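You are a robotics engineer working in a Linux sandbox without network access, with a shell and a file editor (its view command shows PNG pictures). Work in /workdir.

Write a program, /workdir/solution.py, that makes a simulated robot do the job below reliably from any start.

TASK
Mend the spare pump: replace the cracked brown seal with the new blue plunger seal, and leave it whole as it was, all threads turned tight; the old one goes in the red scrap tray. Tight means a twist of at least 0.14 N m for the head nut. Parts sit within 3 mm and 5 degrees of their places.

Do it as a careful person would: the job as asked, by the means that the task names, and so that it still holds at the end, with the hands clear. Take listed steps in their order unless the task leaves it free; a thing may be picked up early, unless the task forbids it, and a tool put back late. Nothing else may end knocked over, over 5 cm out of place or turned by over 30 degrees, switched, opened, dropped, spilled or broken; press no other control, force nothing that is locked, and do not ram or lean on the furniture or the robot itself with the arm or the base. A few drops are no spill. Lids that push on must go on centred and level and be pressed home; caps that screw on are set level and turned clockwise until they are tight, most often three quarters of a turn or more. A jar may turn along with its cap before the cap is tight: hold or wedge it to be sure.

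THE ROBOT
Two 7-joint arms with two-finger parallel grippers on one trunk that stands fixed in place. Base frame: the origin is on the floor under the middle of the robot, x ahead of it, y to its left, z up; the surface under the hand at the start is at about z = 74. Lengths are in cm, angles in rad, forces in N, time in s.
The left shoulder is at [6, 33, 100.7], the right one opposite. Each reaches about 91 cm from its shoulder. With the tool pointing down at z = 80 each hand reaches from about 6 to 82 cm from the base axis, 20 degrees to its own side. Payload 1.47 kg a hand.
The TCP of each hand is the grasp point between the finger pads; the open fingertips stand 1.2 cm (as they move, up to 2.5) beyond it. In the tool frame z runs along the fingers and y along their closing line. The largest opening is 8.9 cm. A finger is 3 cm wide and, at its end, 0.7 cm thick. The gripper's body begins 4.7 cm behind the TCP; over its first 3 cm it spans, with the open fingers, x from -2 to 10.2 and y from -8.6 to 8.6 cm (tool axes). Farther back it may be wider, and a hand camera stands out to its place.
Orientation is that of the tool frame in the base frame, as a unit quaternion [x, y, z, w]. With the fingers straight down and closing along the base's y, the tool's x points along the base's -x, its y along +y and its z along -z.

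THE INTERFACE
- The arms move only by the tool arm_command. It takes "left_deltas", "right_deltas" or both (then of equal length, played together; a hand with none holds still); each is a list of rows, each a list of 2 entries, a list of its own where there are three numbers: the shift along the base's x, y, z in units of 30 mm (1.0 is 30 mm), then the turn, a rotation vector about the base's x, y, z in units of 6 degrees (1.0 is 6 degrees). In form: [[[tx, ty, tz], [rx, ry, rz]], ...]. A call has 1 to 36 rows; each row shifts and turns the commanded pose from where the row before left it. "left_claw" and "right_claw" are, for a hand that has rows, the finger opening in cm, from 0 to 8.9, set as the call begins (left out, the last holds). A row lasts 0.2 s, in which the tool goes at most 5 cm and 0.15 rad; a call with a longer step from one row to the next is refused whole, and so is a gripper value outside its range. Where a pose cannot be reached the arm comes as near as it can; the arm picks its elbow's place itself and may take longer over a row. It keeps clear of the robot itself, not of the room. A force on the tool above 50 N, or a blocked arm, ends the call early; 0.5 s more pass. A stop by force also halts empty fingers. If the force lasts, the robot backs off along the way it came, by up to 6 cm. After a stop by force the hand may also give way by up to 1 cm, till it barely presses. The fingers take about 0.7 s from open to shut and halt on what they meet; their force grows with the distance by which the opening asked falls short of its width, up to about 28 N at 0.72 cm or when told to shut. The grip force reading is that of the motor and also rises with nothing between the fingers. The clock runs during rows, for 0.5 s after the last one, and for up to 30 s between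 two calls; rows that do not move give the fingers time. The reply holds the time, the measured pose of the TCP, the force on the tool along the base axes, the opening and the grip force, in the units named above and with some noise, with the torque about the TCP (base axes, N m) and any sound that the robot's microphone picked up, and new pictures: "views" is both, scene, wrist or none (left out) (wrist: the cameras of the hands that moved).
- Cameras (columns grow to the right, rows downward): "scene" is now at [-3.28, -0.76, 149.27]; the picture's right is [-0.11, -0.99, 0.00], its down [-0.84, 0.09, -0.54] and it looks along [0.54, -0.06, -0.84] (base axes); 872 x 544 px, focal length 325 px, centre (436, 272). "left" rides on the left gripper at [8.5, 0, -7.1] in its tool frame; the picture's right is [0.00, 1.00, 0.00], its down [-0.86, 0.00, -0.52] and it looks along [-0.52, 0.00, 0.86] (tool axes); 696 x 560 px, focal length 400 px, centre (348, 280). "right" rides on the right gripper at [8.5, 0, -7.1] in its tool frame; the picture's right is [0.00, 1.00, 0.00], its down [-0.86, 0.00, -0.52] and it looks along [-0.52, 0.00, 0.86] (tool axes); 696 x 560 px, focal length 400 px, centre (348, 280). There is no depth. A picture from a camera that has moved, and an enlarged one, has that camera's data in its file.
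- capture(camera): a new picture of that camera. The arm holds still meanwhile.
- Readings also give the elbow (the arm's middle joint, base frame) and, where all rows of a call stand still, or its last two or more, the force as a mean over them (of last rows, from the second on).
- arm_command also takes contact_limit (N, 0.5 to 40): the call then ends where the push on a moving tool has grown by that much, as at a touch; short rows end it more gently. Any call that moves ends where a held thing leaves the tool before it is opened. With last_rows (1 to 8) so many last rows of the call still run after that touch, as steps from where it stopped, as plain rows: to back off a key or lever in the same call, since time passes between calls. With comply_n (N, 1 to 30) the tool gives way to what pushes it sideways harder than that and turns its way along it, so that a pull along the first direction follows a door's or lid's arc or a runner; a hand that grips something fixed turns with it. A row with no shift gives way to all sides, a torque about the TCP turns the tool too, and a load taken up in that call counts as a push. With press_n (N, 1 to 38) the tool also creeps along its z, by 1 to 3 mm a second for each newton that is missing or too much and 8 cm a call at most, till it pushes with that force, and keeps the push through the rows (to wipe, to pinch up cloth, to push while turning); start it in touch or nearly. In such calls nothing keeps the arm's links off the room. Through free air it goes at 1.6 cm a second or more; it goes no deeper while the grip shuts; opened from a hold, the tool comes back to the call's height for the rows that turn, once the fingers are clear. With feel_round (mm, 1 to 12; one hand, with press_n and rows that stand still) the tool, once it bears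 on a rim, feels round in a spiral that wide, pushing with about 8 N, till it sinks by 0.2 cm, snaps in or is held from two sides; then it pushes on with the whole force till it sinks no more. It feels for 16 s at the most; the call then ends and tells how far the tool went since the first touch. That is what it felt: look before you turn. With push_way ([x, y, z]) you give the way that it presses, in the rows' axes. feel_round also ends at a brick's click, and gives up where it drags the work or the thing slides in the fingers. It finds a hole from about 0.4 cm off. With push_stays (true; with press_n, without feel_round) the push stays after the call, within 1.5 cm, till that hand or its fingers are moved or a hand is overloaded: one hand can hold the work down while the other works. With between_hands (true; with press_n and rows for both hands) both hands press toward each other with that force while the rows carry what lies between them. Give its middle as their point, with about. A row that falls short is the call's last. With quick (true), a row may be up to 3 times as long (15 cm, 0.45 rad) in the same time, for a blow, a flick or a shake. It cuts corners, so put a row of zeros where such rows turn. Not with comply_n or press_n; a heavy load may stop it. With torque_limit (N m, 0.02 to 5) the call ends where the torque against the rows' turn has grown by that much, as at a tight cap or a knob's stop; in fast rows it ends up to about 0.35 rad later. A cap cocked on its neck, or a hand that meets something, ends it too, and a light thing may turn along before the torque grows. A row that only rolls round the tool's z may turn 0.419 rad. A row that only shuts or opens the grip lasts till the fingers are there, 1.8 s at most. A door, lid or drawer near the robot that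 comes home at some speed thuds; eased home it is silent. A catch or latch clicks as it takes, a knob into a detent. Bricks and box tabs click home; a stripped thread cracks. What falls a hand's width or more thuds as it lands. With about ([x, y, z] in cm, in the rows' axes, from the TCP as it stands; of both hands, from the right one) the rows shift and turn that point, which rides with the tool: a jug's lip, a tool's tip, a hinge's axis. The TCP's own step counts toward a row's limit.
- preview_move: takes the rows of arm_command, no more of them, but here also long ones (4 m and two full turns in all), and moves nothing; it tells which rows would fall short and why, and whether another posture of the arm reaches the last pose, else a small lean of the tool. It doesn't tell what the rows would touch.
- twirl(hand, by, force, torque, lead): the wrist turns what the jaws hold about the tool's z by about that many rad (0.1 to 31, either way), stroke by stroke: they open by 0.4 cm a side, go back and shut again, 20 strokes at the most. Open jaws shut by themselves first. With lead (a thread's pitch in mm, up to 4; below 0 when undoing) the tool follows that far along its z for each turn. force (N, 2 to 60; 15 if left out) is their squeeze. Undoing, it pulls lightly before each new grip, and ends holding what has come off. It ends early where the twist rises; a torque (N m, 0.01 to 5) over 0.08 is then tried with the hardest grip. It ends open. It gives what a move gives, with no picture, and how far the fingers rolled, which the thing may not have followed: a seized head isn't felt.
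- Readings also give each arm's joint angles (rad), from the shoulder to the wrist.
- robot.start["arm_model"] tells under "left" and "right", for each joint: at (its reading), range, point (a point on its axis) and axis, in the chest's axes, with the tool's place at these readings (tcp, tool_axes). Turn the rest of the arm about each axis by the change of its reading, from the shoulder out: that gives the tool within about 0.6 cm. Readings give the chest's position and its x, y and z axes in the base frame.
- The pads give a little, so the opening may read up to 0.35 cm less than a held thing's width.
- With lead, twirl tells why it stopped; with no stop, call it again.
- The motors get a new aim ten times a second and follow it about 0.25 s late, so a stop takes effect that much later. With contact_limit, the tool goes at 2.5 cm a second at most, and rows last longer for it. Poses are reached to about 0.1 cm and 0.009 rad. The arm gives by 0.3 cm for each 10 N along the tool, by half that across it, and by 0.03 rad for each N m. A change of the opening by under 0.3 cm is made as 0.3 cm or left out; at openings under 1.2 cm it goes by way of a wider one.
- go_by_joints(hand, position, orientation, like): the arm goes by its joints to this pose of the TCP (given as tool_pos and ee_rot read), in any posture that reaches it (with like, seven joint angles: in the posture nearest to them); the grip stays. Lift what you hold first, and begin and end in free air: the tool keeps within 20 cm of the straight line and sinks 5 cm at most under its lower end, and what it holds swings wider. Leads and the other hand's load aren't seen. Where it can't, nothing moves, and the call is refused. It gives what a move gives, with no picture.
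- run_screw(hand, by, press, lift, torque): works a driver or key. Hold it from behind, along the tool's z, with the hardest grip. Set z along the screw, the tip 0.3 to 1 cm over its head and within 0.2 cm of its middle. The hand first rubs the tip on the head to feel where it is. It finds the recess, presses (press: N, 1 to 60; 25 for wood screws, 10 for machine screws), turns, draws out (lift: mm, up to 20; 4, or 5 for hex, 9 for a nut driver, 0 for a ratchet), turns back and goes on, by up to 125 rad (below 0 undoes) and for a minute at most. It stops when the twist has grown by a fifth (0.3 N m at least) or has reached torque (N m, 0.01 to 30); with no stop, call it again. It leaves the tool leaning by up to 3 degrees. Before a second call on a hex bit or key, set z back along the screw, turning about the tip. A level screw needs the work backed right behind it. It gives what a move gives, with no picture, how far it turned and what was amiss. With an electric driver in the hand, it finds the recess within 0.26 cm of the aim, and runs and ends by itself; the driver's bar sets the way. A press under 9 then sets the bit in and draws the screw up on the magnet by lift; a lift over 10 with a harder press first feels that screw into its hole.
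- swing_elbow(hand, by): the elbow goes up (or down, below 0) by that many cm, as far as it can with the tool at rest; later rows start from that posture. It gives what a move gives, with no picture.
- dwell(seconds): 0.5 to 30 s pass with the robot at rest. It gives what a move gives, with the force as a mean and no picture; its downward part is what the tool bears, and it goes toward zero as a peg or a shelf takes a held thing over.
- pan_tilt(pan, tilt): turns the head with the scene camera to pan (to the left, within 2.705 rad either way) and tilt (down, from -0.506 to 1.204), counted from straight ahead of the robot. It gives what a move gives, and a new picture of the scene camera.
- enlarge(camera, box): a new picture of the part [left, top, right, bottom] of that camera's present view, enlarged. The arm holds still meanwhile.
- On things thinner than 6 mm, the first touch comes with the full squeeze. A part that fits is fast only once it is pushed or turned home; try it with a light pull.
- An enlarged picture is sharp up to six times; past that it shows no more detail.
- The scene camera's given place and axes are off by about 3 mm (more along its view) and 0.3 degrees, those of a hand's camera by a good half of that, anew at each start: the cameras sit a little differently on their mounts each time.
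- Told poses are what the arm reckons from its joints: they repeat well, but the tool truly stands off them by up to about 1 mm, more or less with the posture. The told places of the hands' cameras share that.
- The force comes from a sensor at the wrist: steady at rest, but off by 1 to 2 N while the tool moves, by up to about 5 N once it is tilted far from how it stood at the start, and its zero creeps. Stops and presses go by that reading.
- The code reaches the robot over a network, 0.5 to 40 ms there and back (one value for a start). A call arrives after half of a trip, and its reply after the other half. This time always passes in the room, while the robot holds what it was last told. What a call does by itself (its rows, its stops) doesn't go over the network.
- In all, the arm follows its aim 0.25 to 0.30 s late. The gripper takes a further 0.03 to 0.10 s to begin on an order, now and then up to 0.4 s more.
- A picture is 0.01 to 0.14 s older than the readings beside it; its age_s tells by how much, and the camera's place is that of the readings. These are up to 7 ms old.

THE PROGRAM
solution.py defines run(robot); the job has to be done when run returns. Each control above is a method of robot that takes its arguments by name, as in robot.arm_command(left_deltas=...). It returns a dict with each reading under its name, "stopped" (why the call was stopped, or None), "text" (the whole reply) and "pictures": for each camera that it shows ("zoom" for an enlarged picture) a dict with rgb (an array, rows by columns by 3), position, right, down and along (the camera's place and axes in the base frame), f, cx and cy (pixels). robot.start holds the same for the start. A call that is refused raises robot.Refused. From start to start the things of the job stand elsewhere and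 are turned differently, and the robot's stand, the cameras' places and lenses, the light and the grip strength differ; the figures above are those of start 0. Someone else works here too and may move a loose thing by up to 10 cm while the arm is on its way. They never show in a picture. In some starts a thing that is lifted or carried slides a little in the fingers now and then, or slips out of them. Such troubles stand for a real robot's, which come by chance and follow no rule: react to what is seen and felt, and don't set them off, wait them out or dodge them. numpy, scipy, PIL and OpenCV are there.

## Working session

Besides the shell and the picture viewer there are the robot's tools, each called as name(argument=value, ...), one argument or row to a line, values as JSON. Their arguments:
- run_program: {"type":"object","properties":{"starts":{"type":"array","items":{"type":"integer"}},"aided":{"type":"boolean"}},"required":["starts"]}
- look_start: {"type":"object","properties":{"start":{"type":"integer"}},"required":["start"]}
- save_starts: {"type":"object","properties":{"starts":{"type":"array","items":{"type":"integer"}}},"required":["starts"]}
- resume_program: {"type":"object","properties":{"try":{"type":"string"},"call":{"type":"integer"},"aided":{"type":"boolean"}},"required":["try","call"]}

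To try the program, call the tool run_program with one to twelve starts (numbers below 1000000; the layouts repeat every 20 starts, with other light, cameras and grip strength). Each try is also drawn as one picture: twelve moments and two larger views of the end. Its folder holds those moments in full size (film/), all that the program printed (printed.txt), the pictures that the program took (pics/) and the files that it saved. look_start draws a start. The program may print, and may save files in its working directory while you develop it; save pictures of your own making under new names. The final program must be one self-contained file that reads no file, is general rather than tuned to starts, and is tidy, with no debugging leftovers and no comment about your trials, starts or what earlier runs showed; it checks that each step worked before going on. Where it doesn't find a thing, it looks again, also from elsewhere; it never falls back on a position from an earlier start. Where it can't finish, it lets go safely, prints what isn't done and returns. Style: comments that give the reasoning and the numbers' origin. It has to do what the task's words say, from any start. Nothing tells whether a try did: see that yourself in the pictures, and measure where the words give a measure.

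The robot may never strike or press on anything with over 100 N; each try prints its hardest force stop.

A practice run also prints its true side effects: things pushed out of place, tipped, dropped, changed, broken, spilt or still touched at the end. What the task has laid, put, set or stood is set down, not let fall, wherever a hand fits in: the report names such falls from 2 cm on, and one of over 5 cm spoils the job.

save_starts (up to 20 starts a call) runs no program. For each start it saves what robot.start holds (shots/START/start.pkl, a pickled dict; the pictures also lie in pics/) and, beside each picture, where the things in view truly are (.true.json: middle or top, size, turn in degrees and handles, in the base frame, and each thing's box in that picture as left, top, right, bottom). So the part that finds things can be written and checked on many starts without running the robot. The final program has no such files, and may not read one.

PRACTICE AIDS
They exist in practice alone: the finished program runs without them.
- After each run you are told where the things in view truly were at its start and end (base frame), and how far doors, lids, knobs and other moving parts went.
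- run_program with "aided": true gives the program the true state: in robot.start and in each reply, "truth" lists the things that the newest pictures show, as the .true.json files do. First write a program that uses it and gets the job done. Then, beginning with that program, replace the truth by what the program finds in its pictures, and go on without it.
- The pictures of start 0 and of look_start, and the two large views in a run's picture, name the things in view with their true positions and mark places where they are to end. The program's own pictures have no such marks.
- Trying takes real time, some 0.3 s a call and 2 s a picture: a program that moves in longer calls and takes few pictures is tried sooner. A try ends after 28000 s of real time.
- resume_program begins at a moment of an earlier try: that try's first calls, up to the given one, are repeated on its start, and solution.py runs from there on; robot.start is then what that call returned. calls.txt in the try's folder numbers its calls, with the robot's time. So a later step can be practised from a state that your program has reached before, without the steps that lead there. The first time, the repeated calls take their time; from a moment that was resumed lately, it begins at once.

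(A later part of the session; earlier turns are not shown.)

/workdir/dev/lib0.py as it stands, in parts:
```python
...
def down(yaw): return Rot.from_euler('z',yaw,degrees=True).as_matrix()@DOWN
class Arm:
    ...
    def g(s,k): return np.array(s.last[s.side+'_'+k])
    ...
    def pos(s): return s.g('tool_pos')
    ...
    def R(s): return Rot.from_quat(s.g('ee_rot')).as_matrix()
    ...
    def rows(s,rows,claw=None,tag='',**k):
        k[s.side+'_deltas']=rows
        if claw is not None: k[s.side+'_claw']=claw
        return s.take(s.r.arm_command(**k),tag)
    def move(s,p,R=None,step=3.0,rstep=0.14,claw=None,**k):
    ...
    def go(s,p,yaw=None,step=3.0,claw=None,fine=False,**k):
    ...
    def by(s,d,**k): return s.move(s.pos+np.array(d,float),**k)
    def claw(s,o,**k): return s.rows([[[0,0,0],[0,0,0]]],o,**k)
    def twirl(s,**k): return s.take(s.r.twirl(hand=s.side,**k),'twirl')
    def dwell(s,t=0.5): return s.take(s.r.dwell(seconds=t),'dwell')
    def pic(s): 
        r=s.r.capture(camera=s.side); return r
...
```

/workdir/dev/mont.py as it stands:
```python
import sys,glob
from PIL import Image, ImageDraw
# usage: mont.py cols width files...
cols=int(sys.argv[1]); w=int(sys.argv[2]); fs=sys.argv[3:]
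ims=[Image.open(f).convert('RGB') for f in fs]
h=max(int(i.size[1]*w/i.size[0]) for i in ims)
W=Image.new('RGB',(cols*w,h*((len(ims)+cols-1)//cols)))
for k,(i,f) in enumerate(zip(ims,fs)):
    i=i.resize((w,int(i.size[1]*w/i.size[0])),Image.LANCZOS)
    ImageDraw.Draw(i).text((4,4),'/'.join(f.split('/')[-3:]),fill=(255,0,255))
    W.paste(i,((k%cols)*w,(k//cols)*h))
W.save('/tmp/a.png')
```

```bash
cd /workdir; python3 dev/mont.py 3 500 $(ls runs/008_start0/pics/*.png | tail -7 | head -6); cat runs/008_start0/printed.txt | head -16 | cut -c1-130
```

```text
 t 526.1 p [56.53 12.9  90.02] e [90.2  0.   0.5] F [ 0.7 -0.5  0.5] T [0.06 0.1  0.03] o 3.95 0.0 stop  []
 t 527.9 p [56.44 12.85 84.52] e [90.1  0.  -0. ] F [ 0.2 -0.4  0.3] T [0.05 0.04 0.02] o 3.95 0.0 stop  []
 t 528.7 p [56.55 12.95 84.43] e [90.1  0.  -0. ] F [ 0.2 -0.3  0.3] T [0.04 0.04 0.02] o 3.95 0.1 stop  []
 t 529.6 p [56.54 12.95 84.44] e [90.1  0.  -0. ] F [-0.1 -0.5  0.5] T [0.05 0.06 0.02] o 2.07 28.2 stop  []
 t 531.8 p [56.51 12.96 85.19] e [90.1  0.  -0. ] F [ 0.2 -0.2  0.2] T [0.02 0.04 0.01] o 2.07 28.4 stop  []
 t 534.0 p [56.49 12.95 85.96] e [90.1  0.  -0. ] F [ 0.3 -0.2  0.1] T [0.03 0.06 0.  ] o 2.07 27.8 stop  []
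 t 536.2 p [56.51 12.92 86.63] e [90.1  0.  -0. ] F [ 0.3 -0.3  0. ] T [0.04 0.05 0.  ] o 2.07 27.6 stop  []
 t 538.4 p [56.48 12.95 87.35] e [90.1  0.  -0. ] F [ 0.2 -0.3  0.1] T [ 0.03  0.04 -0.01] o 2.07 28.0 stop  []
    cracked brown seal [56.5, 12.9, 85.3] [2.2, 2.1, 1.1] -90.0 0 [84.8, 85.9]
 t 539.4 p [56.56 12.91 93.01] e [89.7 -0.2 -0.1] F [ 0.4 -0.2  0.4] T [0.03 0.07 0.02] o 2.07 28.2 stop  []
 t 541.6 p [39.74 -2.99 92.96] e [90.   0.3 -0. ] F [ 0.6 -0.2 -0.1] T [0.02 0.09 0.01] o 2.07 27.8 stop  []
 t 543.4 p [39.72 -3.05 77.83] e [90.   0.  -0.2] F [-0.3 -0.1  0.2] T [ 0.02 -0.04  0.02] o 2.07 28.0 stop  []
 t 547.1 p [39.78 -3.07 76.6 ] e [90.  -0.1 -0.1] F [ 0.5 -0.4  0.7] T [0.05 0.06 0.03] o 2.07 27.8 stop stopped in row 16 (left h
 t 548.0 p [39.78 -3.07 76.6 ] e [90.  -0.1 -0.1] F [ 0.5 -0.3  0.4] T [0.05 0.07 0.03] o 4.01 0.2 stop  []
 t 549.4 p [39.82 -2.93 83.02] e [90.  -0.1 -0.1] F [ 0.4 -0.5  0.2] T [0.07 0.06 0.02] o 4.01 0.0 stop  []
 t 551.3 p [39.56 17.78 83.01] e [89.8 -0.1 -0.2] F [-0.1 -0.1  0.1] T [0.01 0.   0.02] o 4.01 0.0 stop  []
```

View /tmp/a.png

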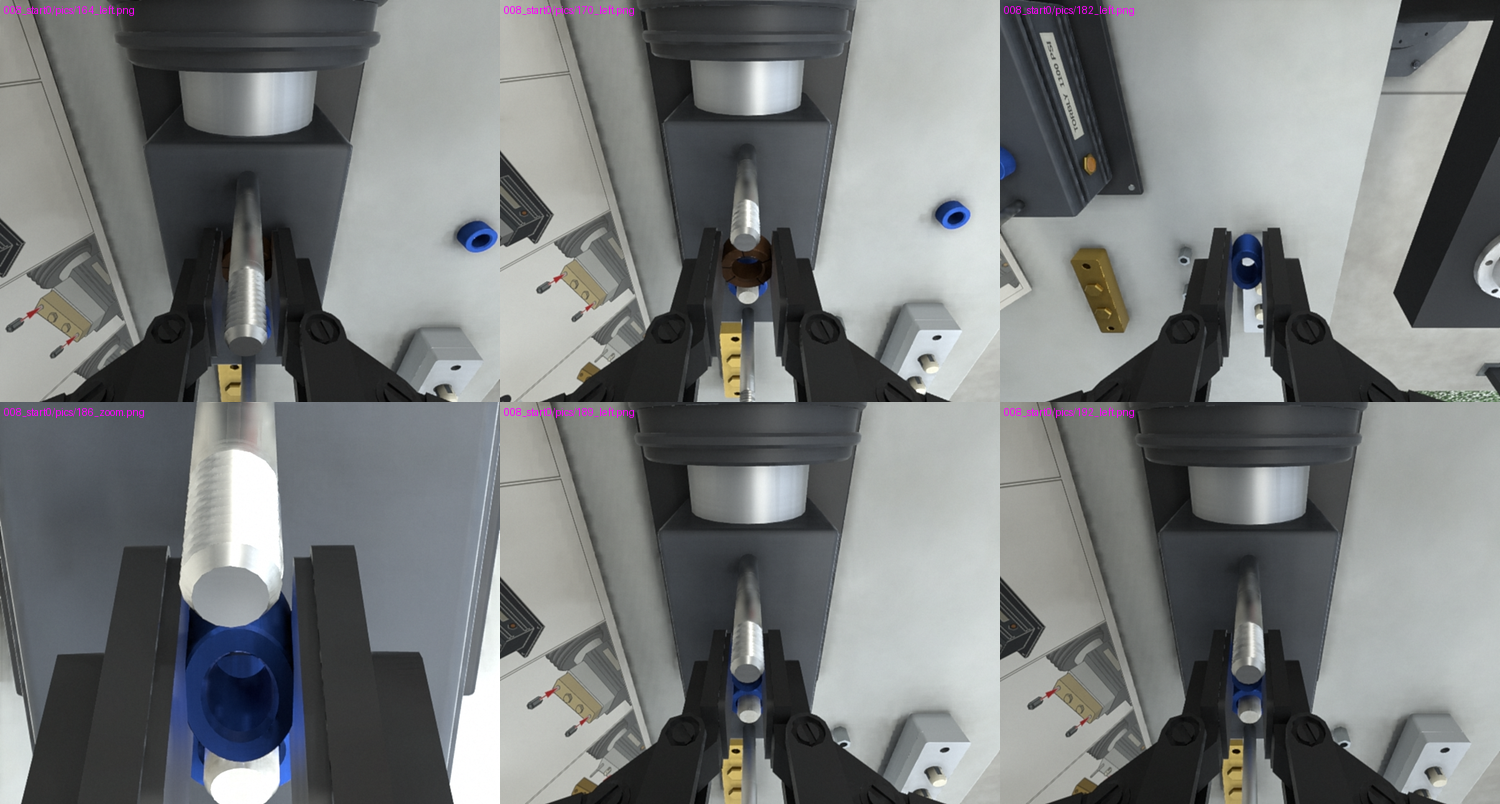

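```bash
cd /workdir; grep -n -B3 -A1 '555.3' runs/008_start0/calls.txt; cat > dev/e7.py <<'E'
def tr(r,*names):
    for t in r['truth']:
        if any(n in t['name'] for n in names): print('   ',t['name'],t.get('centre'),t['size'],t.get('yaw'),t.get('tilt'),t.get('foot_top_z'))
def run(robot):
    L=Arm(robot,'left')
    for o in (2.2,2.1,2.0,1.9,1.8,1.7):
        L.claw(o)
        L.dwell()
        robot.enlarge(camera='left',box=[278,290,418,410])
        L.claw(3)
    L.claw(1.95)
    L.go([39.6,17.8,93],90)
    tr(L.pic(),'blue')
    L.go([56.5,12.9,93],90)
    L.go([56.5,12.9,86.8],90,step=1,fine=True)
    tr(robot.enlarge(camera='left',box=[248,260,448,420]),'blue')
    L.by([0,0,-3.2],step=0.1,contact_limit=4)
    tr(L.pic(),'blue')
    L.by([0,0,-1],step=0.05,contact_limit=8)
    L.dwell()
    tr(L.pic(),'blue')
    L.claw(4.0)
    L.go([56.5,12.9,92],90,step=1)
    tr(L.pic(),'blue')
E
cat dev/lib0.py dev/e7.py > solution.py
```

```text
150-150 551.3 s arm_command
151-151 553.3 s arm_command
152-152 554.1 s arm_command
153:153 555.3 s arm_command
154-154 557.0 s arm_command
```

resume_program(
  try="008_start0",
  call=152,
  aided=true,
)

```text
start 0: the program ran to its end; ended at 592 s after 39 calls; force stops 0; side effects: none; picture: runs/009_start0/film.png
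truly, at the start (base frame, cm): blue plunger seal middle [39.6, 17.8, 74.5], turned -154.0 degrees; seal case middle [56.5, 15.0, 83.4], turned -90.0 degrees; brass pump head middle [56.5, 15.0, 86.2], turned -90.0 degrees; head nut middle [56.5, 20.6, 87.8], turned -90.0 degrees; head nut middle [56.5, 9.4, 87.8], turned -90.0 degrees; red scrap tray top [39.8, -14.2, 74.4], turned -171.0 degrees; tee socket wrench middle [57.0, -18.0, 79.5], turned -90.0 degrees; red scrap tray middle [39.8, -14.2, 75.3], turned -171.0 degrees
truly, at the end (base frame, cm): blue plunger seal middle [56.5, 17.1, 82.3], turned -90.0 degrees; blue plunger seal middle [56.5, 12.9, 82.3], turned -161.0 degrees; check valve middle [38.1, 38.1, 77.5], turned -90.0 degrees; check valve middle [38.1, 33.9, 77.5], turned -90.0 degrees; seal case middle [38.1, 36.0, 75.6], turned -90.0 degrees; brass pump head middle [57.9, 38.1, 75.2], turned -90.0 degrees; head nut middle [46.9, 32.1, 74.8], turned 180.0 degrees; head nut middle [47.1, 38.0, 74.8], turned -120.0 degrees; cracked brown seal middle [39.8, -3.1, 74.5], turned -90.0 degrees; red scrap tray top [39.8, -14.2, 74.4], turned -171.0 degrees; pump leaflet middle [76.8, 16.9, 87.3], turned -90.0 degrees; tee socket wrench middle [57.0, -18.0, 79.5], turned -90.0 degrees; red scrap tray middle [39.8, -14.2, 75.3], turned -171.0 degrees
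t 569.0 p [39.64 17.8  76.72] e [90.2  0.2 -0. ] F [ 0.3 -0.2  0.5] T [0.04 0.06 0.02] o 1.88 3.2 stop  []
 t 570.0 p [39.64 17.8  76.71] e [90.2  0.2 -0. ] F [ 0.4 -0.4  0.3] T [0.05 0.06 0.02] o 2.96 0.0 stop  []
 t 571.0 p [39.64 17.8  76.72] e [90.2  0.2 -0. ] F [ 0.3 -0.2  0.4] T [0.03 0.05 0.03] o 1.84 4.4 stop  []
dwell t 572.0 p [39.64 17.8  76.72] e [90.2  0.2 -0. ] F [ 0.3 -0.2  0.4] T [0.04 0.04 0.03] o 1.84 4.5 stop  []
 t 573.0 p [39.64 17.8  76.71] e [90.2  0.2 -0. ] F [ 0.3 -0.3  0.4] T [0.05 0.04 0.03] o 3.0 0.0 stop  []
 t 574.0 p [39.64 17.8  76.73] e [90.2  0.2 -0. ] F [ 0.3 -0.3  0.9] T [0.05 0.04 0.03] o 1.96 1.5 stop  []
 t 575.8 p [39.52 17.78 92.96] e [90.  0. -0.] F [0.1 0.1 0.2] T [-0.02  0.03  0.01] o 1.96 2.2 stop  []
    blue plunger seal [56.5, 17.1, 82.3] [2.2, 2.1, 1.1] -90.0 0 [81.8, 82.9]
    blue plunger seal [39.5, 17.8, 90.7] [2.2, 2.1, 1.1] -162.0 0 [90.2, 91.3]
 t 577.6 p [56.56 12.96 92.98] e [90.1  0.2  0.1] F [ 0.2 -0.7  0.2] T [0.09 0.05 0.02] o 1.96 1.9 stop  []
 t 579.6 p [56.42 12.81 86.86] e [90.  -0.2 -0. ] F [ 0.5 -0.1 -0.1] T [0.01 0.08 0.02] o 1.96 2.5 stop  []
 t 580.4 p [56.58 12.93 86.75] e [90.2 -0.2  0. ] F [ 0.3 -0.2  0.1] T [0.03 0.07 0.01] o 1.99 2.0 stop  []
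    blue plunger seal [56.5, 17.1, 82.3] [2.2, 2.1, 1.1] -90.0 0 [81.8, 82.9]
    blue plunger seal [56.6, 12.9, 84.5] [2.2, 2.1, 1.1] -162.0 0 [83.9, 85.0]
 t 582.6 p [56.57 12.87 86.23] e [90.2 -0.2  0. ] F [ 0.2 -0.5  0.8] T [0.04 0.06 0.02] o 1.99 1.9 stop stopped in row 9 (left hand): the force on the tool changed by as much as was asked; the c []
    blue plunger seal [56.5, 17.1, 82.3] [2.2, 2.1, 1.1] -90.0 0 [81.8, 82.9]
    blue plunger seal [56.6, 12.9, 83.9] [2.2, 2.1, 1.1] -162.0 7 [83.2, 84.6]
 t 587.2 p [56.53 12.91 85.32] e [90.2 -0.2  0. ] F [ 0.2 -0.3  0.4] T [0.04 0.05 0.02] o 2.07 4.6 stop  []
dwell t 588.3 p [56.53 12.9  85.33] e [90.2 -0.2  0. ] F [ 0.2 -0.2  0.5] T [0.02 0.05 0.01] o 2.07 4.5 stop  []
    blue plunger seal [56.5, 17.1, 82.3] [2.2, 2.1, 1.1] -90.0 0 [81.8, 82.9]
    blue plunger seal [56.5, 12.9, 83.2] [2.2, 2.1, 1.1] -162.0 0 [82.6, 83.7]
 t 589.5 p [56.53 12.9  85.33] e [90.2 -0.2  0. ] F [ 0.3 -0.2  0.4] T [0.04 0.06 0.02] o 3.95 0.1 stop  []
 t 591.6 p [56.49 12.95 91.93] e [89.6  0.1 -0.1] F [ 0.2 -0.3  0.3] T [0.04 0.04 0.01] o 3.95 0.0 stop  []
    blue plunger seal [56.5, 17.1, 82.3] [2.2, 2.1, 1.1] -90.0 0 [81.8, 82.9]
    blue plunger seal [56.5, 12.9, 82.3] [2.2, 2.1, 1.1] -161.0 0 [81.8, 82.9]
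```

```bash
cd /workdir; python3 dev/mont.py 4 420 $(ls runs/009_start0/pics/*.png | tail -11); cat runs/009_start0/printed.txt | grep dwell | cut -c1-130
```

```text
dwell t 556.3 p [39.64 17.79 76.69] e [90.   0.2 -0. ] F [ 0.1 -0.3  0.3] T [0.04 0.02 0.02] o 2.2 0.0 stop  []
dwell t 559.3 p [39.64 17.79 76.7 ] e [90.   0.2 -0. ] F [ 0.2 -0.3  0.4] T [0.02 0.03 0.02] o 2.17 0.5 stop  []
dwell t 562.3 p [39.63 17.79 76.7 ] e [90.   0.2 -0. ] F [ 0.2 -0.2  0.5] T [0.03 0.03 0.02] o 1.99 1.4 stop  []
dwell t 566.0 p [39.64 17.8  76.71] e [90.2  0.2 -0. ] F [ 0.3 -0.3  0.3] T [0.05 0.04 0.03] o 1.96 2.5 stop  []
dwell t 569.0 p [39.64 17.8  76.72] e [90.2  0.2 -0. ] F [ 0.3 -0.2  0.5] T [0.04 0.06 0.02] o 1.88 3.2 stop  []
dwell t 572.0 p [39.64 17.8  76.72] e [90.2  0.2 -0. ] F [ 0.3 -0.2  0.4] T [0.04 0.04 0.03] o 1.84 4.5 stop  []
dwell t 588.3 p [56.53 12.9  85.33] e [90.2 -0.2  0. ] F [ 0.2 -0.2  0.5] T [0.02 0.05 0.01] o 2.07 4.5 stop  []
```

View /tmp/a.png

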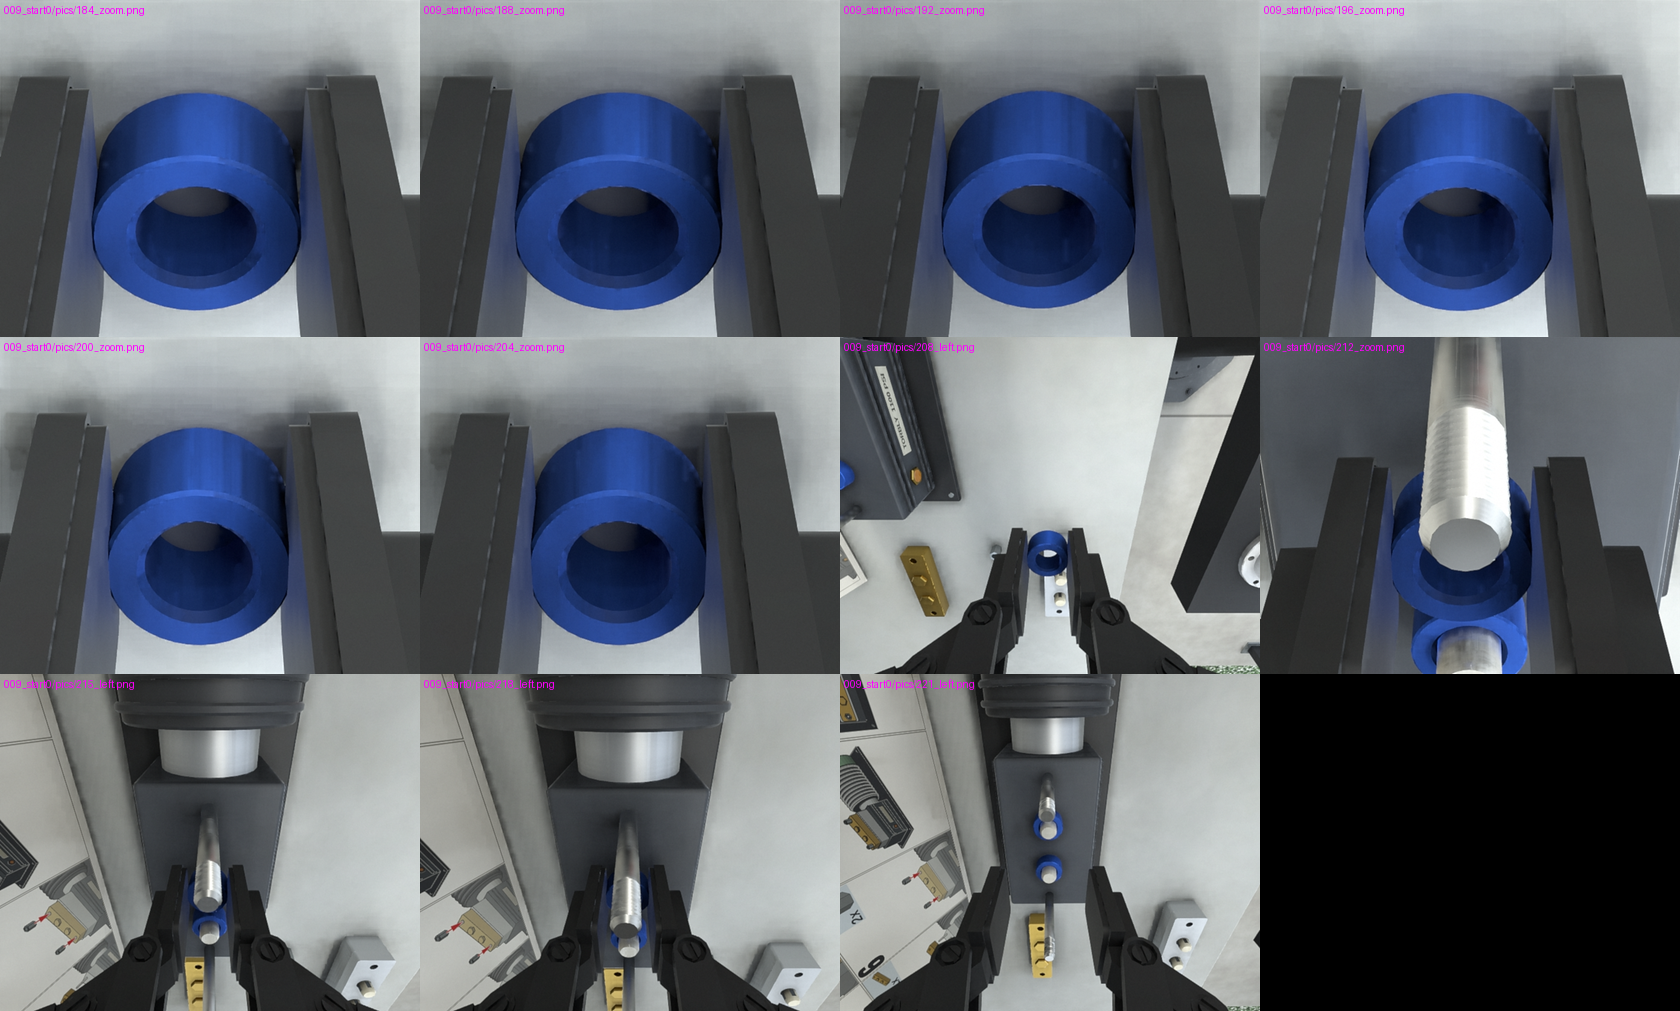

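```bash
cd /workdir; tail -1 runs/009_start0/calls.txt; cat > dev/e8.py <<'E'
def tr(r,*names):
    for t in r['truth']:
        if any(n in t['name'] for n in names): print('   ',t['name'],t.get('centre'),t['size'],t.get('yaw'),t.get('tilt'),t.get('foot_top_z'))
def run(robot):
    L=Arm(robot,'left')
    L.go([38.08,36.03,92],90,claw=7)
    L.go([38.08,36.03,77.15],90,fine=True)
    L.claw(0)
    L.go([38.08,36.03,93],90)
    L.go([56.5,15,93],90)
    L.go([56.5,15,91.8],90,fine=True)
    tr(L.pic(),'case')
    L.by([0,0,-7.5],step=0.25,contact_limit=5,tag='case down')
    tr(L.pic(),'case','valve')
    L.claw(7)
    L.go([56.5,15,95],90)
    L.go([57.92,38.04,95],90)
    L.go([57.92,38.04,76.74],90,fine=True)
    L.claw(0)
    L.go([57.92,38.04,93],90)
    L.go([56.5,15,93],90)
    L.go([56.5,15,91.5],90,fine=True)
    tr(L.pic(),'pump head')
    L.by([0,0,-4.5],step=0.25,contact_limit=5,tag='head down')
    L.claw(7)
    L.go([56.5,15,95],90)
    tr(L.pic(),'pump head')
    L.go([46.91,32.08,95],90,claw=3)
    L.go([46.91,32.08,76.7],90,fine=True)
    L.claw(0)
    L.go([46.91,32.08,94],90)
    L.go([56.5,20.6,94],90)
    L.go([56.5,20.6,91.5],90,fine=True)
    tr(L.pic(),'nut')
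    L.by([0,0,-2],step=0.08,contact_limit=3,tag='nut down')
    tr(L.pic(),'nut')
    for i in range(6):
        r=L.twirl(by=31,lead=1.25,force=20,torque=0.2)
        tr(L.pic(),'nut')
        if r['stopped']: break
    print(r['text'])
E
cat dev/lib0.py dev/e8.py > solution.py
```

```text
191 591.6 s capture
```

resume_program(
  try="009_start0",
  call=191,
  aided=true,
)

```text
start 0: the program ran to its end; ended at 797 s after 43 calls; force stops 0; side effects: none; picture: runs/010_start0/film.png
truly, at the start (base frame, cm): blue plunger seal middle [39.6, 17.8, 74.5], turned -154.0 degrees; seal case middle [56.5, 15.0, 83.4], turned -90.0 degrees; brass pump head middle [56.5, 15.0, 86.2], turned -90.0 degrees; head nut middle [56.5, 20.6, 87.8], turned -90.0 degrees; head nut middle [56.5, 9.4, 87.8], turned -90.0 degrees; red scrap tray top [39.8, -14.2, 74.4], turned -171.0 degrees; tee socket wrench middle [57.0, -18.0, 79.5], turned -90.0 degrees; red scrap tray middle [39.8, -14.2, 75.3], turned -171.0 degrees
truly, at the end (base frame, cm): seal case middle [56.5, 15.0, 83.4], turned -90.0 degrees; brass pump head middle [56.5, 15.0, 86.2], turned -90.0 degrees; head nut middle [56.5, 20.6, 87.8], turned 159.0 degrees; head nut middle [47.1, 38.0, 74.8], turned -120.0 degrees; cracked brown seal middle [39.8, -3.1, 74.5], turned -90.0 degrees; red scrap tray top [39.8, -14.2, 74.4], turned -171.0 degrees; pump leaflet middle [76.8, 16.9, 87.3], turned -90.0 degrees; tee socket wrench middle [57.0, -18.0, 79.5], turned -90.0 degrees; red scrap tray middle [39.8, -14.2, 75.3], turned -171.0 degrees
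-0.1] T [ 0.07 -0.02  0.02] o 1.27 27.6 stop  []
 t 644.0 p [56.55 20.62 91.39] e [90.   0.  -0.2] F [ 0.2 -0.2  0.3] T [0.03 0.04 0.02] o 1.27 27.5 stop  []
    head nut [56.6, 20.6, 89.5] [1.3, 1.5, 1.6] 180.0 0 [88.7, 90.3]
    head nut [47.1, 38.0, 74.8] [1.3, 1.5, 1.6] -120.0 0 [74.0, 75.6]
nut down t 647.4 p [56.48 20.66 90.45] e [90.   0.  -0.2] F [ 0.3 -0.1  0.3] T [0.05 0.04 0.01] o 1.27 27.8 stop stopped in row 14 (left hand): the force on the tool changed by as much as was asked; the  []
    head nut [56.5, 20.6, 88.5] [1.3, 1.5, 1.6] 180.0 0 [87.7, 89.3]
    head nut [47.1, 38.0, 74.8] [1.3, 1.5, 1.6] -120.0 0 [74.0, 75.6]
twirl t 707.4 p [56.58 20.61 90.12] e [-30.4  -0.4  -0.1] F [ 0.  -0.2  0.5] T [0.04 0.   0.01] o 2.13 0.0 stop  ['fingers rolled: 17.802', 'strokes: 7']
    head nut [56.5, 20.6, 88.2] [1.3, 1.5, 1.6] -120.0 0 [87.4, 89.0]
    head nut [47.1, 38.0, 74.8] [1.3, 1.5, 1.6] -120.0 0 [74.0, 75.6]
twirl t 775.4 p [56.51 20.62 89.78] e [-30.5   0.3  -0.6] F [-0.2 -0.1  0.3] T [ 0.03 -0.02  0.  ] o 2.13 0.0 stop  ['fingers rolled: 18.85', 'strokes: 7']
    head nut [56.5, 20.6, 87.8] [1.3, 1.5, 1.6] -120.0 0 [87.0, 88.6]
    head nut [47.1, 38.0, 74.8] [1.3, 1.5, 1.6] -120.0 0 [74.0, 75.6]
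twirl t 796.8 p [56.5  20.64 89.75] e [66.9  0.2 -0.4] F [-0.1 -0.4  0.4] T [ 0.06 -0.01  0.  ] o 2.13 0.0 stop the twist at the wrist rose to the torque asked for ['fingers rolled: 1.449', 'strokes: 3']
    head nut [56.5, 20.6, 87.8] [1.3, 1.5, 1.6] 159.0 0 [87.0, 88.6]
    head nut [47.1, 38.0, 74.8] [1.3, 1.5, 1.6] -120.0 0 [74.0, 75.6]
time_s: 796.8
left_tool_pos: [56.5, 20.64, 89.75]
left_ee_rot: [-0.551, 0.834, -0.002, -0.003]
left_contact_force: [-0.1, -0.4, 0.4]
left_mean force: [0.05, -0.31, 0.41]
left_wrist_torque: [0.06, -0.01, 0.0]
left_opening: 2.13
left_finger_force: 0.0
left_joint angles: [2.236, -0.815, -1.71, 1.89, -0.855, 1.251, -1.166]
left_elbow: [23.61, 47.01, 120.2]
right_tool_pos: [35.01, -29.98, 109.04]
right_ee_rot: [0.0, 1.0, 0.0, 0.0]
right_contact_force: [0.2, 0.2, -0.1]
right_mean force: [0.1, 0.2, -0.22]
right_wrist_torque: [-0.02, 0.02, 0.01]
right_opening: 8.87
right_finger_force: 0.1
right_joint angles: [0.67, -0.695, -0.374, 2.236, -0.236, 1.566, -2.761]
right_elbow: [-4.58, -43.8, 126.31]
chest position: [-0.01, -0.02, 100.72]
chest axes: [[1.0, 0.0, 0.0], [0.0, 1.0, 0.0], [0.0, 0.0, 1.0]]
head pan, tilt: [-0.108, 1.0]
fingers rolled: 1.449
strokes: 3
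stopped: the twist at the wrist rose to the torque asked for
```

```bash
cd /workdir; cat runs/010_start0/printed.txt | grep -v -E '^( t|left|right|chest|head )' | cut -c1-230
```

```text
    seal case [56.5, 14.9, 90.3] [13.6, 4.2, 3.2] -90.0 0 [88.6, 91.9]
case down t 611.1 p [56.51 15.   84.93] e [90.3  0.2 -0. ] F [-0.4  0.  -2.4] T [0.12 0.01 0.07] o 4.2 28.0 stop stopped in row 30 (left hand): the force on the tool changed by as much as was asked; the  []
    check valve [56.5, 17.1, 85.3] [1.6, 1.6, 1.9] -90.0 0 [84.3, 86.2]
    check valve [56.5, 12.9, 85.3] [1.6, 1.6, 1.9] -90.0 0 [84.3, 86.2]
    seal case [56.5, 15.0, 83.4] [13.6, 4.2, 3.2] -90.0 0 [81.8, 85.0]
    brass pump head [56.5, 15.1, 90.1] [13.2, 3.2, 2.5] -90.0 0 [88.8, 91.3]
    brass pump head [56.5, 15.0, 86.2] [13.2, 3.2, 2.5] -90.0 0 [85.0, 87.5]
    head nut [56.6, 20.6, 89.5] [1.3, 1.5, 1.6] 180.0 0 [88.7, 90.3]
    head nut [47.1, 38.0, 74.8] [1.3, 1.5, 1.6] -120.0 0 [74.0, 75.6]
nut down t 647.4 p [56.48 20.66 90.45] e [90.   0.  -0.2] F [ 0.3 -0.1  0.3] T [0.05 0.04 0.01] o 1.27 27.8 stop stopped in row 14 (left hand): the force on the tool changed by as much as was asked; the  []
    head nut [56.5, 20.6, 88.5] [1.3, 1.5, 1.6] 180.0 0 [87.7, 89.3]
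    head nut [47.1, 38.0, 74.8] [1.3, 1.5, 1.6] -120.0 0 [74.0, 75.6]
twirl t 707.4 p [56.58 20.61 90.12] e [-30.4  -0.4  -0.1] F [ 0.  -0.2  0.5] T [0.04 0.   0.01] o 2.13 0.0 stop  ['fingers rolled: 17.802', 'strokes: 7']
    head nut [56.5, 20.6, 88.2] [1.3, 1.5, 1.6] -120.0 0 [87.4, 89.0]
    head nut [47.1, 38.0, 74.8] [1.3, 1.5, 1.6] -120.0 0 [74.0, 75.6]
twirl t 775.4 p [56.51 20.62 89.78] e [-30.5   0.3  -0.6] F [-0.2 -0.1  0.3] T [ 0.03 -0.02  0.  ] o 2.13 0.0 stop  ['fingers rolled: 18.85', 'strokes: 7']
    head nut [56.5, 20.6, 87.8] [1.3, 1.5, 1.6] -120.0 0 [87.0, 88.6]
    head nut [47.1, 38.0, 74.8] [1.3, 1.5, 1.6] -120.0 0 [74.0, 75.6]
twirl t 796.8 p [56.5  20.64 89.75] e [66.9  0.2 -0.4] F [-0.1 -0.4  0.4] T [ 0.06 -0.01  0.  ] o 2.13 0.0 stop the twist at the wrist rose to the torque asked for ['fingers rolled: 1.449', 'strokes: 3']
    head nut [56.5, 20.6, 87.8] [1.3, 1.5, 1.6] 159.0 0 [87.0, 88.6]
    head nut [47.1, 38.0, 74.8] [1.3, 1.5, 1.6] -120.0 0 [74.0, 75.6]
time_s: 796.8
fingers rolled: 1.449
strokes: 3
stopped: the twist at the wrist rose to the torque asked for
```

```bash
cd /workdir
tail -1 runs/010_start0/calls.txt; cat > dev/e9.py <<'E'
def tr(r,*names):
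    for t in r['truth']:
        if any(n in t['name'] for n in names): print('   ',t['name'],t.get('centre'),t['size'],t.get('yaw'),t.get('tilt'),t.get('foot_top_z'))
def run(robot):
    L=Arm(robot,'left'); R=Arm(robot,'right')
    L.dwell()
    L.claw(0)
    L.dwell()
    for i in range(12):
        L.rows([[[0,0,0],[0,0,-1.5/6]],[[0,0,0],[0,0,0]],[[0,0,0],[0,0,0]]])
    tr(L.pic(),'nut')
    L.claw(3)
    L.go([56.5,20.6,97])
    L.go([45,10,105],90)
    R.last=L.last
    # right hand camera looks level at the left hand
    R.go([35,-25,104],-90+0)
    R.move([40,-20,108],Rot.from_euler('x',59,degrees=True).as_matrix()@down(90) if 0 else R.R)
    for o in (3.0,8.9):
        L.claw(o)
        for y in (90,0):
            L.go([45,10,105],y)
            robot.enlarge(camera='scene',box=[230,10,470,200])
E
cat dev/lib0.py dev/e9.py > solution.py
```

```text
234 796.8 s capture
```

resume_program(
  try="010_start0",
  call=234,
  aided=true,
)

```text
start 0: the program ran to its end; ended at 833 s after 36 calls; force stops 0; side effects: none; picture: runs/011_start0/film.png
truly, at the start (base frame, cm): blue plunger seal middle [39.6, 17.8, 74.5], turned -154.0 degrees; seal case middle [56.5, 15.0, 83.4], turned -90.0 degrees; brass pump head middle [56.5, 15.0, 86.2], turned -90.0 degrees; head nut middle [56.5, 20.6, 87.8], turned -90.0 degrees; head nut middle [56.5, 9.4, 87.8], turned -90.0 degrees; red scrap tray top [39.8, -14.2, 74.4], turned -171.0 degrees; tee socket wrench middle [57.0, -18.0, 79.5], turned -90.0 degrees; red scrap tray middle [39.8, -14.2, 75.3], turned -171.0 degrees
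truly, at the end (base frame, cm): seal case middle [56.5, 15.0, 83.4], turned -90.0 degrees; brass pump head middle [56.5, 15.0, 86.2], turned -90.0 degrees; head nut middle [56.5, 20.6, 87.8], turned 155.0 degrees; head nut middle [47.1, 38.0, 74.8], turned -120.0 degrees; cracked brown seal middle [39.8, -3.1, 74.5], turned -90.0 degrees; red scrap tray top [39.8, -14.2, 74.4], turned -171.0 degrees; tee socket wrench middle [57.0, -18.0, 79.5], turned -90.0 degrees; red scrap tray middle [39.8, -14.2, 75.3], turned -171.0 degrees; pump leaflet middle [76.8, 16.9, 87.3], turned -90.0 degrees
7.6 stop  []
 t 809.3 p [56.53 20.67 89.74] e [55.2  0.2 -0.4] F [-0.1 -0.2  0.6] T [0.15 0.05 0.17] o 1.41 27.7 stop  []
 t 810.5 p [56.53 20.67 89.74] e [53.9  0.2 -0.4] F [-0.3 -0.1  0.5] T [ 0.02 -0.01  0.2 ] o 1.44 27.6 stop  []
 t 811.6 p [56.53 20.67 89.74] e [52.3  0.3 -0.3] F [ 0.3 -0.7  0.4] T [0.15 0.01 0.2 ] o 1.44 28.0 stop  []
 t 812.8 p [56.54 20.68 89.74] e [50.8  0.2 -0.4] F [ 0.  -0.4  0.3] T [0.14 0.05 0.15] o 1.44 27.8 stop  []
 t 814.0 p [56.55 20.68 89.74] e [49.3  0.3 -0.2] F [-0.7  0.3  0.9] T [0.06 0.01 0.14] o 1.44 27.9 stop  []
    head nut [56.5, 20.6, 87.8] [1.3, 1.5, 1.6] 155.0 0 [87.0, 88.6]
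    head nut [47.1, 38.0, 74.8] [1.3, 1.5, 1.6] -120.0 0 [74.0, 75.6]
 t 815.0 p [56.53 20.65 89.74] e [48.7  0.3 -0.2] F [ 0.  -0.4  0.5] T [0.07 0.   0.02] o 2.96 0.0 stop  []
 t 816.2 p [56.47 20.61 97.05] e [48.8  0.3 -0.5] F [ 0.1 -0.5  0.3] T [0.08 0.02 0.01] o 2.96 0.0 stop  []
 t 817.2 p [56.48 20.57 97.02] e [90.4  0.1 -0.2] F [ 0.  -0.4  0.3] T [ 0.06 -0.01  0.01] o 2.96 0.1 stop  []
 t 819.1 p [ 44.99   9.94 105.  ] e [89.6 -0.3 -0.2] F [ 0.  -0.6  0.5] T [0.08 0.   0.  ] o 2.96 0.1 stop  []
 t 820.7 p [ 35.02 -30.   109.05] e [-90.    0.1  -0.1] F [0.  0.2 0.3] T [-0.01 -0.01  0.01] o 8.87 0.0 stop  []
 t 821.9 p [ 34.98 -24.97 103.94] e [-90.    0.1  -0.2] F [-0.1 -0.5 -0.1] T [ 0.09 -0.02  0.01] o 8.87 0.0 stop  []
 t 823.0 p [ 40.   -19.97 107.99] e [-90.    0.1  -0.2] F [ 0.4 -0.2 -0.2] T [0.05 0.05 0.01] o 8.87 0.1 stop  []
 t 823.8 p [ 45.03   9.99 104.99] e [89.6 -0.2 -0.2] F [ 0.  -0.4  0.5] T [ 0.06 -0.01  0.  ] o 2.96 0.2 stop  []
 t 824.6 p [ 44.97  10.03 104.99] e [90.2  0.2 -0.2] F [ 0.5 -0.5  0.4] T [0.08 0.06 0.  ] o 2.96 0.0 stop  []
 t 826.2 p [ 45.    10.03 105.01] e [-0.2  0.1 -0.2] F [ 0.  -0.4  0.3] T [ 0.05 -0.01  0.01] o 2.96 0.0 stop  []
 t 827.0 p [ 44.99  10.01 104.99] e [-0.   0.1  0.5] F [ 0.1 -0.3  0.5] T [ 0.06 -0.01  0.02] o 2.96 0.0 stop  []
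 t 828.2 p [ 45.    10.02 104.99] e [-0.   0.1  0.5] F [ 0.  -0.4  0.4] T [ 0.06 -0.02  0.02] o 8.87 0.1 stop  []
 t 829.9 p [ 44.99  10.01 104.98] e [90.3  0.5  0.2] F [-0.2 -0.6  0.5] T [ 0.09 -0.04  0.01] o 8.87 0.1 stop  []
 t 830.7 p [ 45.02  10.01 104.98] e [89.7 -0.2 -0. ] F [ 0.  -0.5  0.4] T [ 0.09 -0.01  0.  ] o 8.87 0.0 stop  []
 t 832.3 p [ 44.97   9.99 105.04] e [ 0.   0.1 -0.3] F [ 0.1 -0.6  0. ] T [0.09 0.02 0.  ] o 8.87 0.1 stop  []
 t 833.1 p [ 44.98  10.   105.  ] e [0.2 0.  0.2] F [-0.1 -0.3  0.6] T [ 0.05 -0.03  0.02] o 8.87 0.0 stop  []
```

```bash
cd /workdir; python3 dev/mont.py 2 700 $(ls runs/011_start0/pics/*.png | tail -4); head -18 runs/011_start0/printed.txt | cut -c1-130
```

```text
dwell t 797.9 p [56.5  20.64 89.74] e [66.9  0.2 -0.4] F [ 0.  -0.4  0.4] T [0.06 0.   0.  ] o 2.13 0.1 stop  []
 t 798.9 p [56.5  20.64 89.74] e [67.   0.2 -0.4] F [ 0.9 -0.9  0.4] T [0.08 0.08 0.04] o 1.31 28.2 stop  []
dwell t 799.9 p [56.5  20.64 89.74] e [67.   0.2 -0.4] F [-0.5 -0.5  0.9] T [0.16 0.05 0.08] o 1.31 27.9 stop  []
 t 801.0 p [56.5  20.64 89.74] e [65.8  0.2 -0.4] F [-0.1 -0.4  0.5] T [0.16 0.06 0.16] o 1.31 28.2 stop  []
 t 802.2 p [56.5  20.65 89.74] e [64.5  0.2 -0.4] F [ 0.2 -0.6  0.6] T [0.2  0.05 0.2 ] o 1.37 28.4 stop  []
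 t 803.4 p [56.51 20.65 89.74] e [62.7  0.3 -0.4] F [ 0.4 -0.3  0.4] T [-0.03  0.    0.2 ] o 1.37 27.0 stop  []
 t 804.6 p [56.51 20.65 89.74] e [61.3  0.2 -0.4] F [ 0.  -0.5  0.4] T [0.17 0.04 0.17] o 1.37 27.8 stop  []
 t 805.8 p [56.51 20.66 89.74] e [59.9  0.2 -0.4] F [-0.1 -0.3  0.7] T [ 0.03 -0.01  0.26] o 1.37 27.8 stop  []
 t 806.9 p [56.52 20.67 89.74] e [58.   0.2 -0.4] F [-0.1  0.2  0.9] T [-0.01 -0.01  0.15] o 1.41 27.8 stop  []
 t 808.1 p [56.52 20.67 89.74] e [56.7  0.2 -0.4] F [-0.1 -0.5  0.6] T [0.17 0.06 0.16] o 1.41 27.6 stop  []
 t 809.3 p [56.53 20.67 89.74] e [55.2  0.2 -0.4] F [-0.1 -0.2  0.6] T [0.15 0.05 0.17] o 1.41 27.7 stop  []
 t 810.5 p [56.53 20.67 89.74] e [53.9  0.2 -0.4] F [-0.3 -0.1  0.5] T [ 0.02 -0.01  0.2 ] o 1.44 27.6 stop  []
 t 811.6 p [56.53 20.67 89.74] e [52.3  0.3 -0.3] F [ 0.3 -0.7  0.4] T [0.15 0.01 0.2 ] o 1.44 28.0 stop  []
 t 812.8 p [56.54 20.68 89.74] e [50.8  0.2 -0.4] F [ 0.  -0.4  0.3] T [0.14 0.05 0.15] o 1.44 27.8 stop  []
 t 814.0 p [56.55 20.68 89.74] e [49.3  0.3 -0.2] F [-0.7  0.3  0.9] T [0.06 0.01 0.14] o 1.44 27.9 stop  []
    head nut [56.5, 20.6, 87.8] [1.3, 1.5, 1.6] 155.0 0 [87.0, 88.6]
    head nut [47.1, 38.0, 74.8] [1.3, 1.5, 1.6] -120.0 0 [74.0, 75.6]
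 t 815.0 p [56.53 20.65 89.74] e [48.7  0.3 -0.2] F [ 0.  -0.4  0.5] T [0.07 0.   0.02] o 2.96 0.0 stop  []
```

View /tmp/a.png

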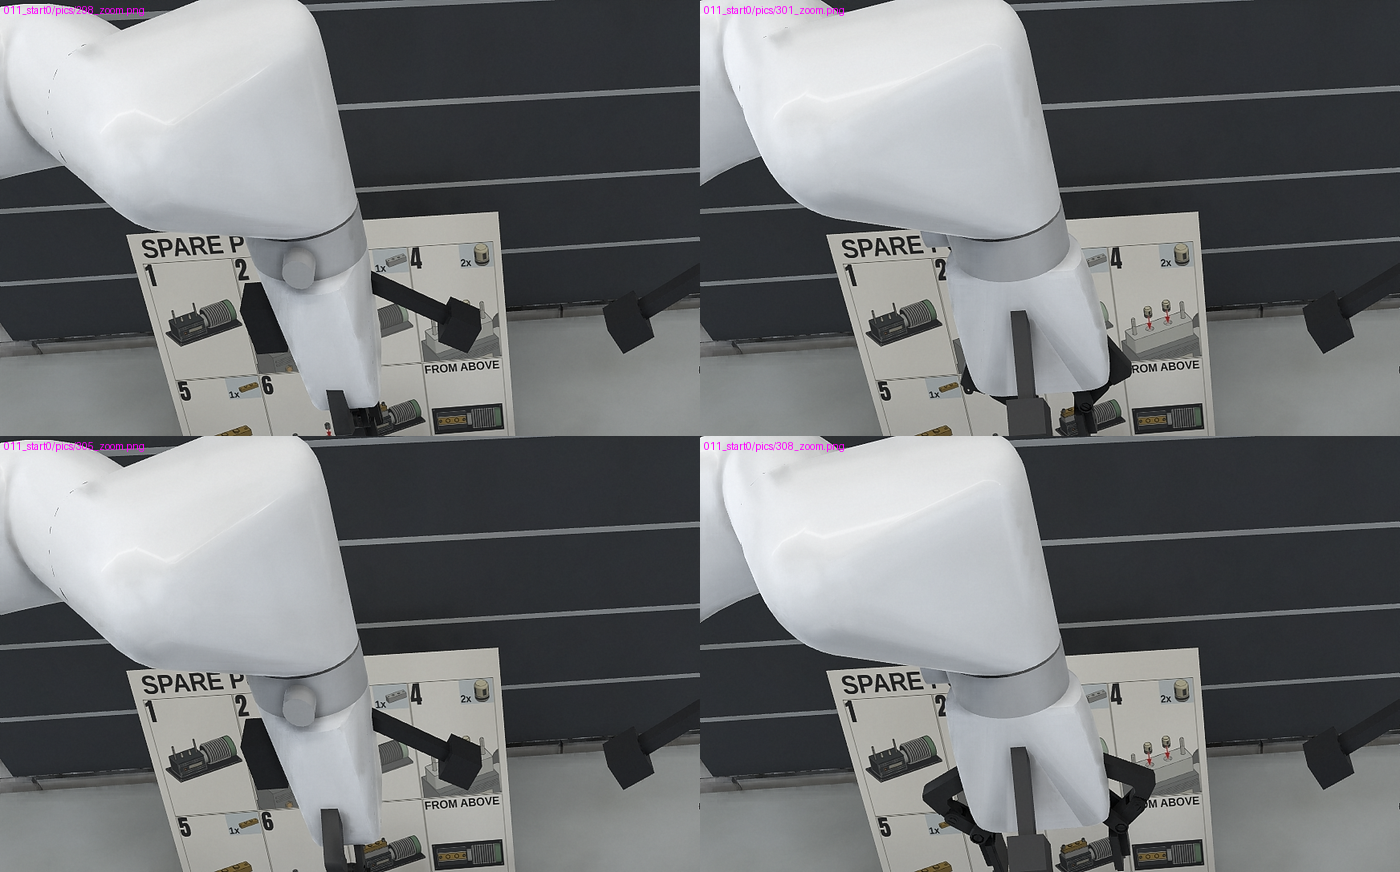

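```bash
cd /workdir; cat > dev/e10.py <<'E'
def nutyaw(robot,y):
    r=robot.capture(camera='left')
    return [ (t['yaw'],t['centre'][2]) for t in r['truth'] if t['name']=='head nut' and abs(t['centre'][1]-y)<1]
import io,contextlib
def run(robot):
    out=[]
    with contextlib.redirect_stdout(io.StringIO()):
        L=Arm(robot,'left'); R=Arm(robot,'right')
        P=np.array([t['centre'] for t in robot.start['truth'] if t['name']=='seal case'][0])
        R.move([30,-40,108]); L.last=R.last
        L.go([P[0]-5,P[1]+8,100],120,claw=3)
        y=P[1]-5.6
        L.go([P[0],y,95],120)
        L.go([P[0],y,89.7],120,step=1,fine=True)
        out.append(('pos',L.pos.tolist(),L.g('joint angles').tolist()))
        L.dwell(); z=L.g('wrist_torque')[2]
        L.claw(0); out.append(('grip',float(L.g('finger_force')),z))
        seq=[]
        for i in range(16):
            L.rows([[[0,0,0],[0,0,2/6]],[[0,0,0],[0,0,0]],[[0,0,0],[0,0,0]]])
            seq.append((round(L.yaw),float(L.g('wrist_torque')[2]),float(L.g('opening'))))
        out.append(seq); out.append(nutyaw(robot,y))
        seq=[]
        for i in range(28):
            L.rows([[[0,0,0],[0,0,-2/6]],[[0,0,0],[0,0,0]],[[0,0,0],[0,0,0]]])
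            seq.append((round(L.yaw),float(L.g('wrist_torque')[2]),float(L.g('opening'))))
        out.append(seq); out.append(nutyaw(robot,y))
        L.claw(2.2)
        r=L.twirl(by=3,lead=1.25,force=60,torque=0.4)
        out.append((r['text'].split('\n')[-3:],L.yaw,nutyaw(robot,y)))
    for o in out: print(o)
E
cat dev/lib0.py dev/e10.py > solution.py
```

```text
(no output)
```

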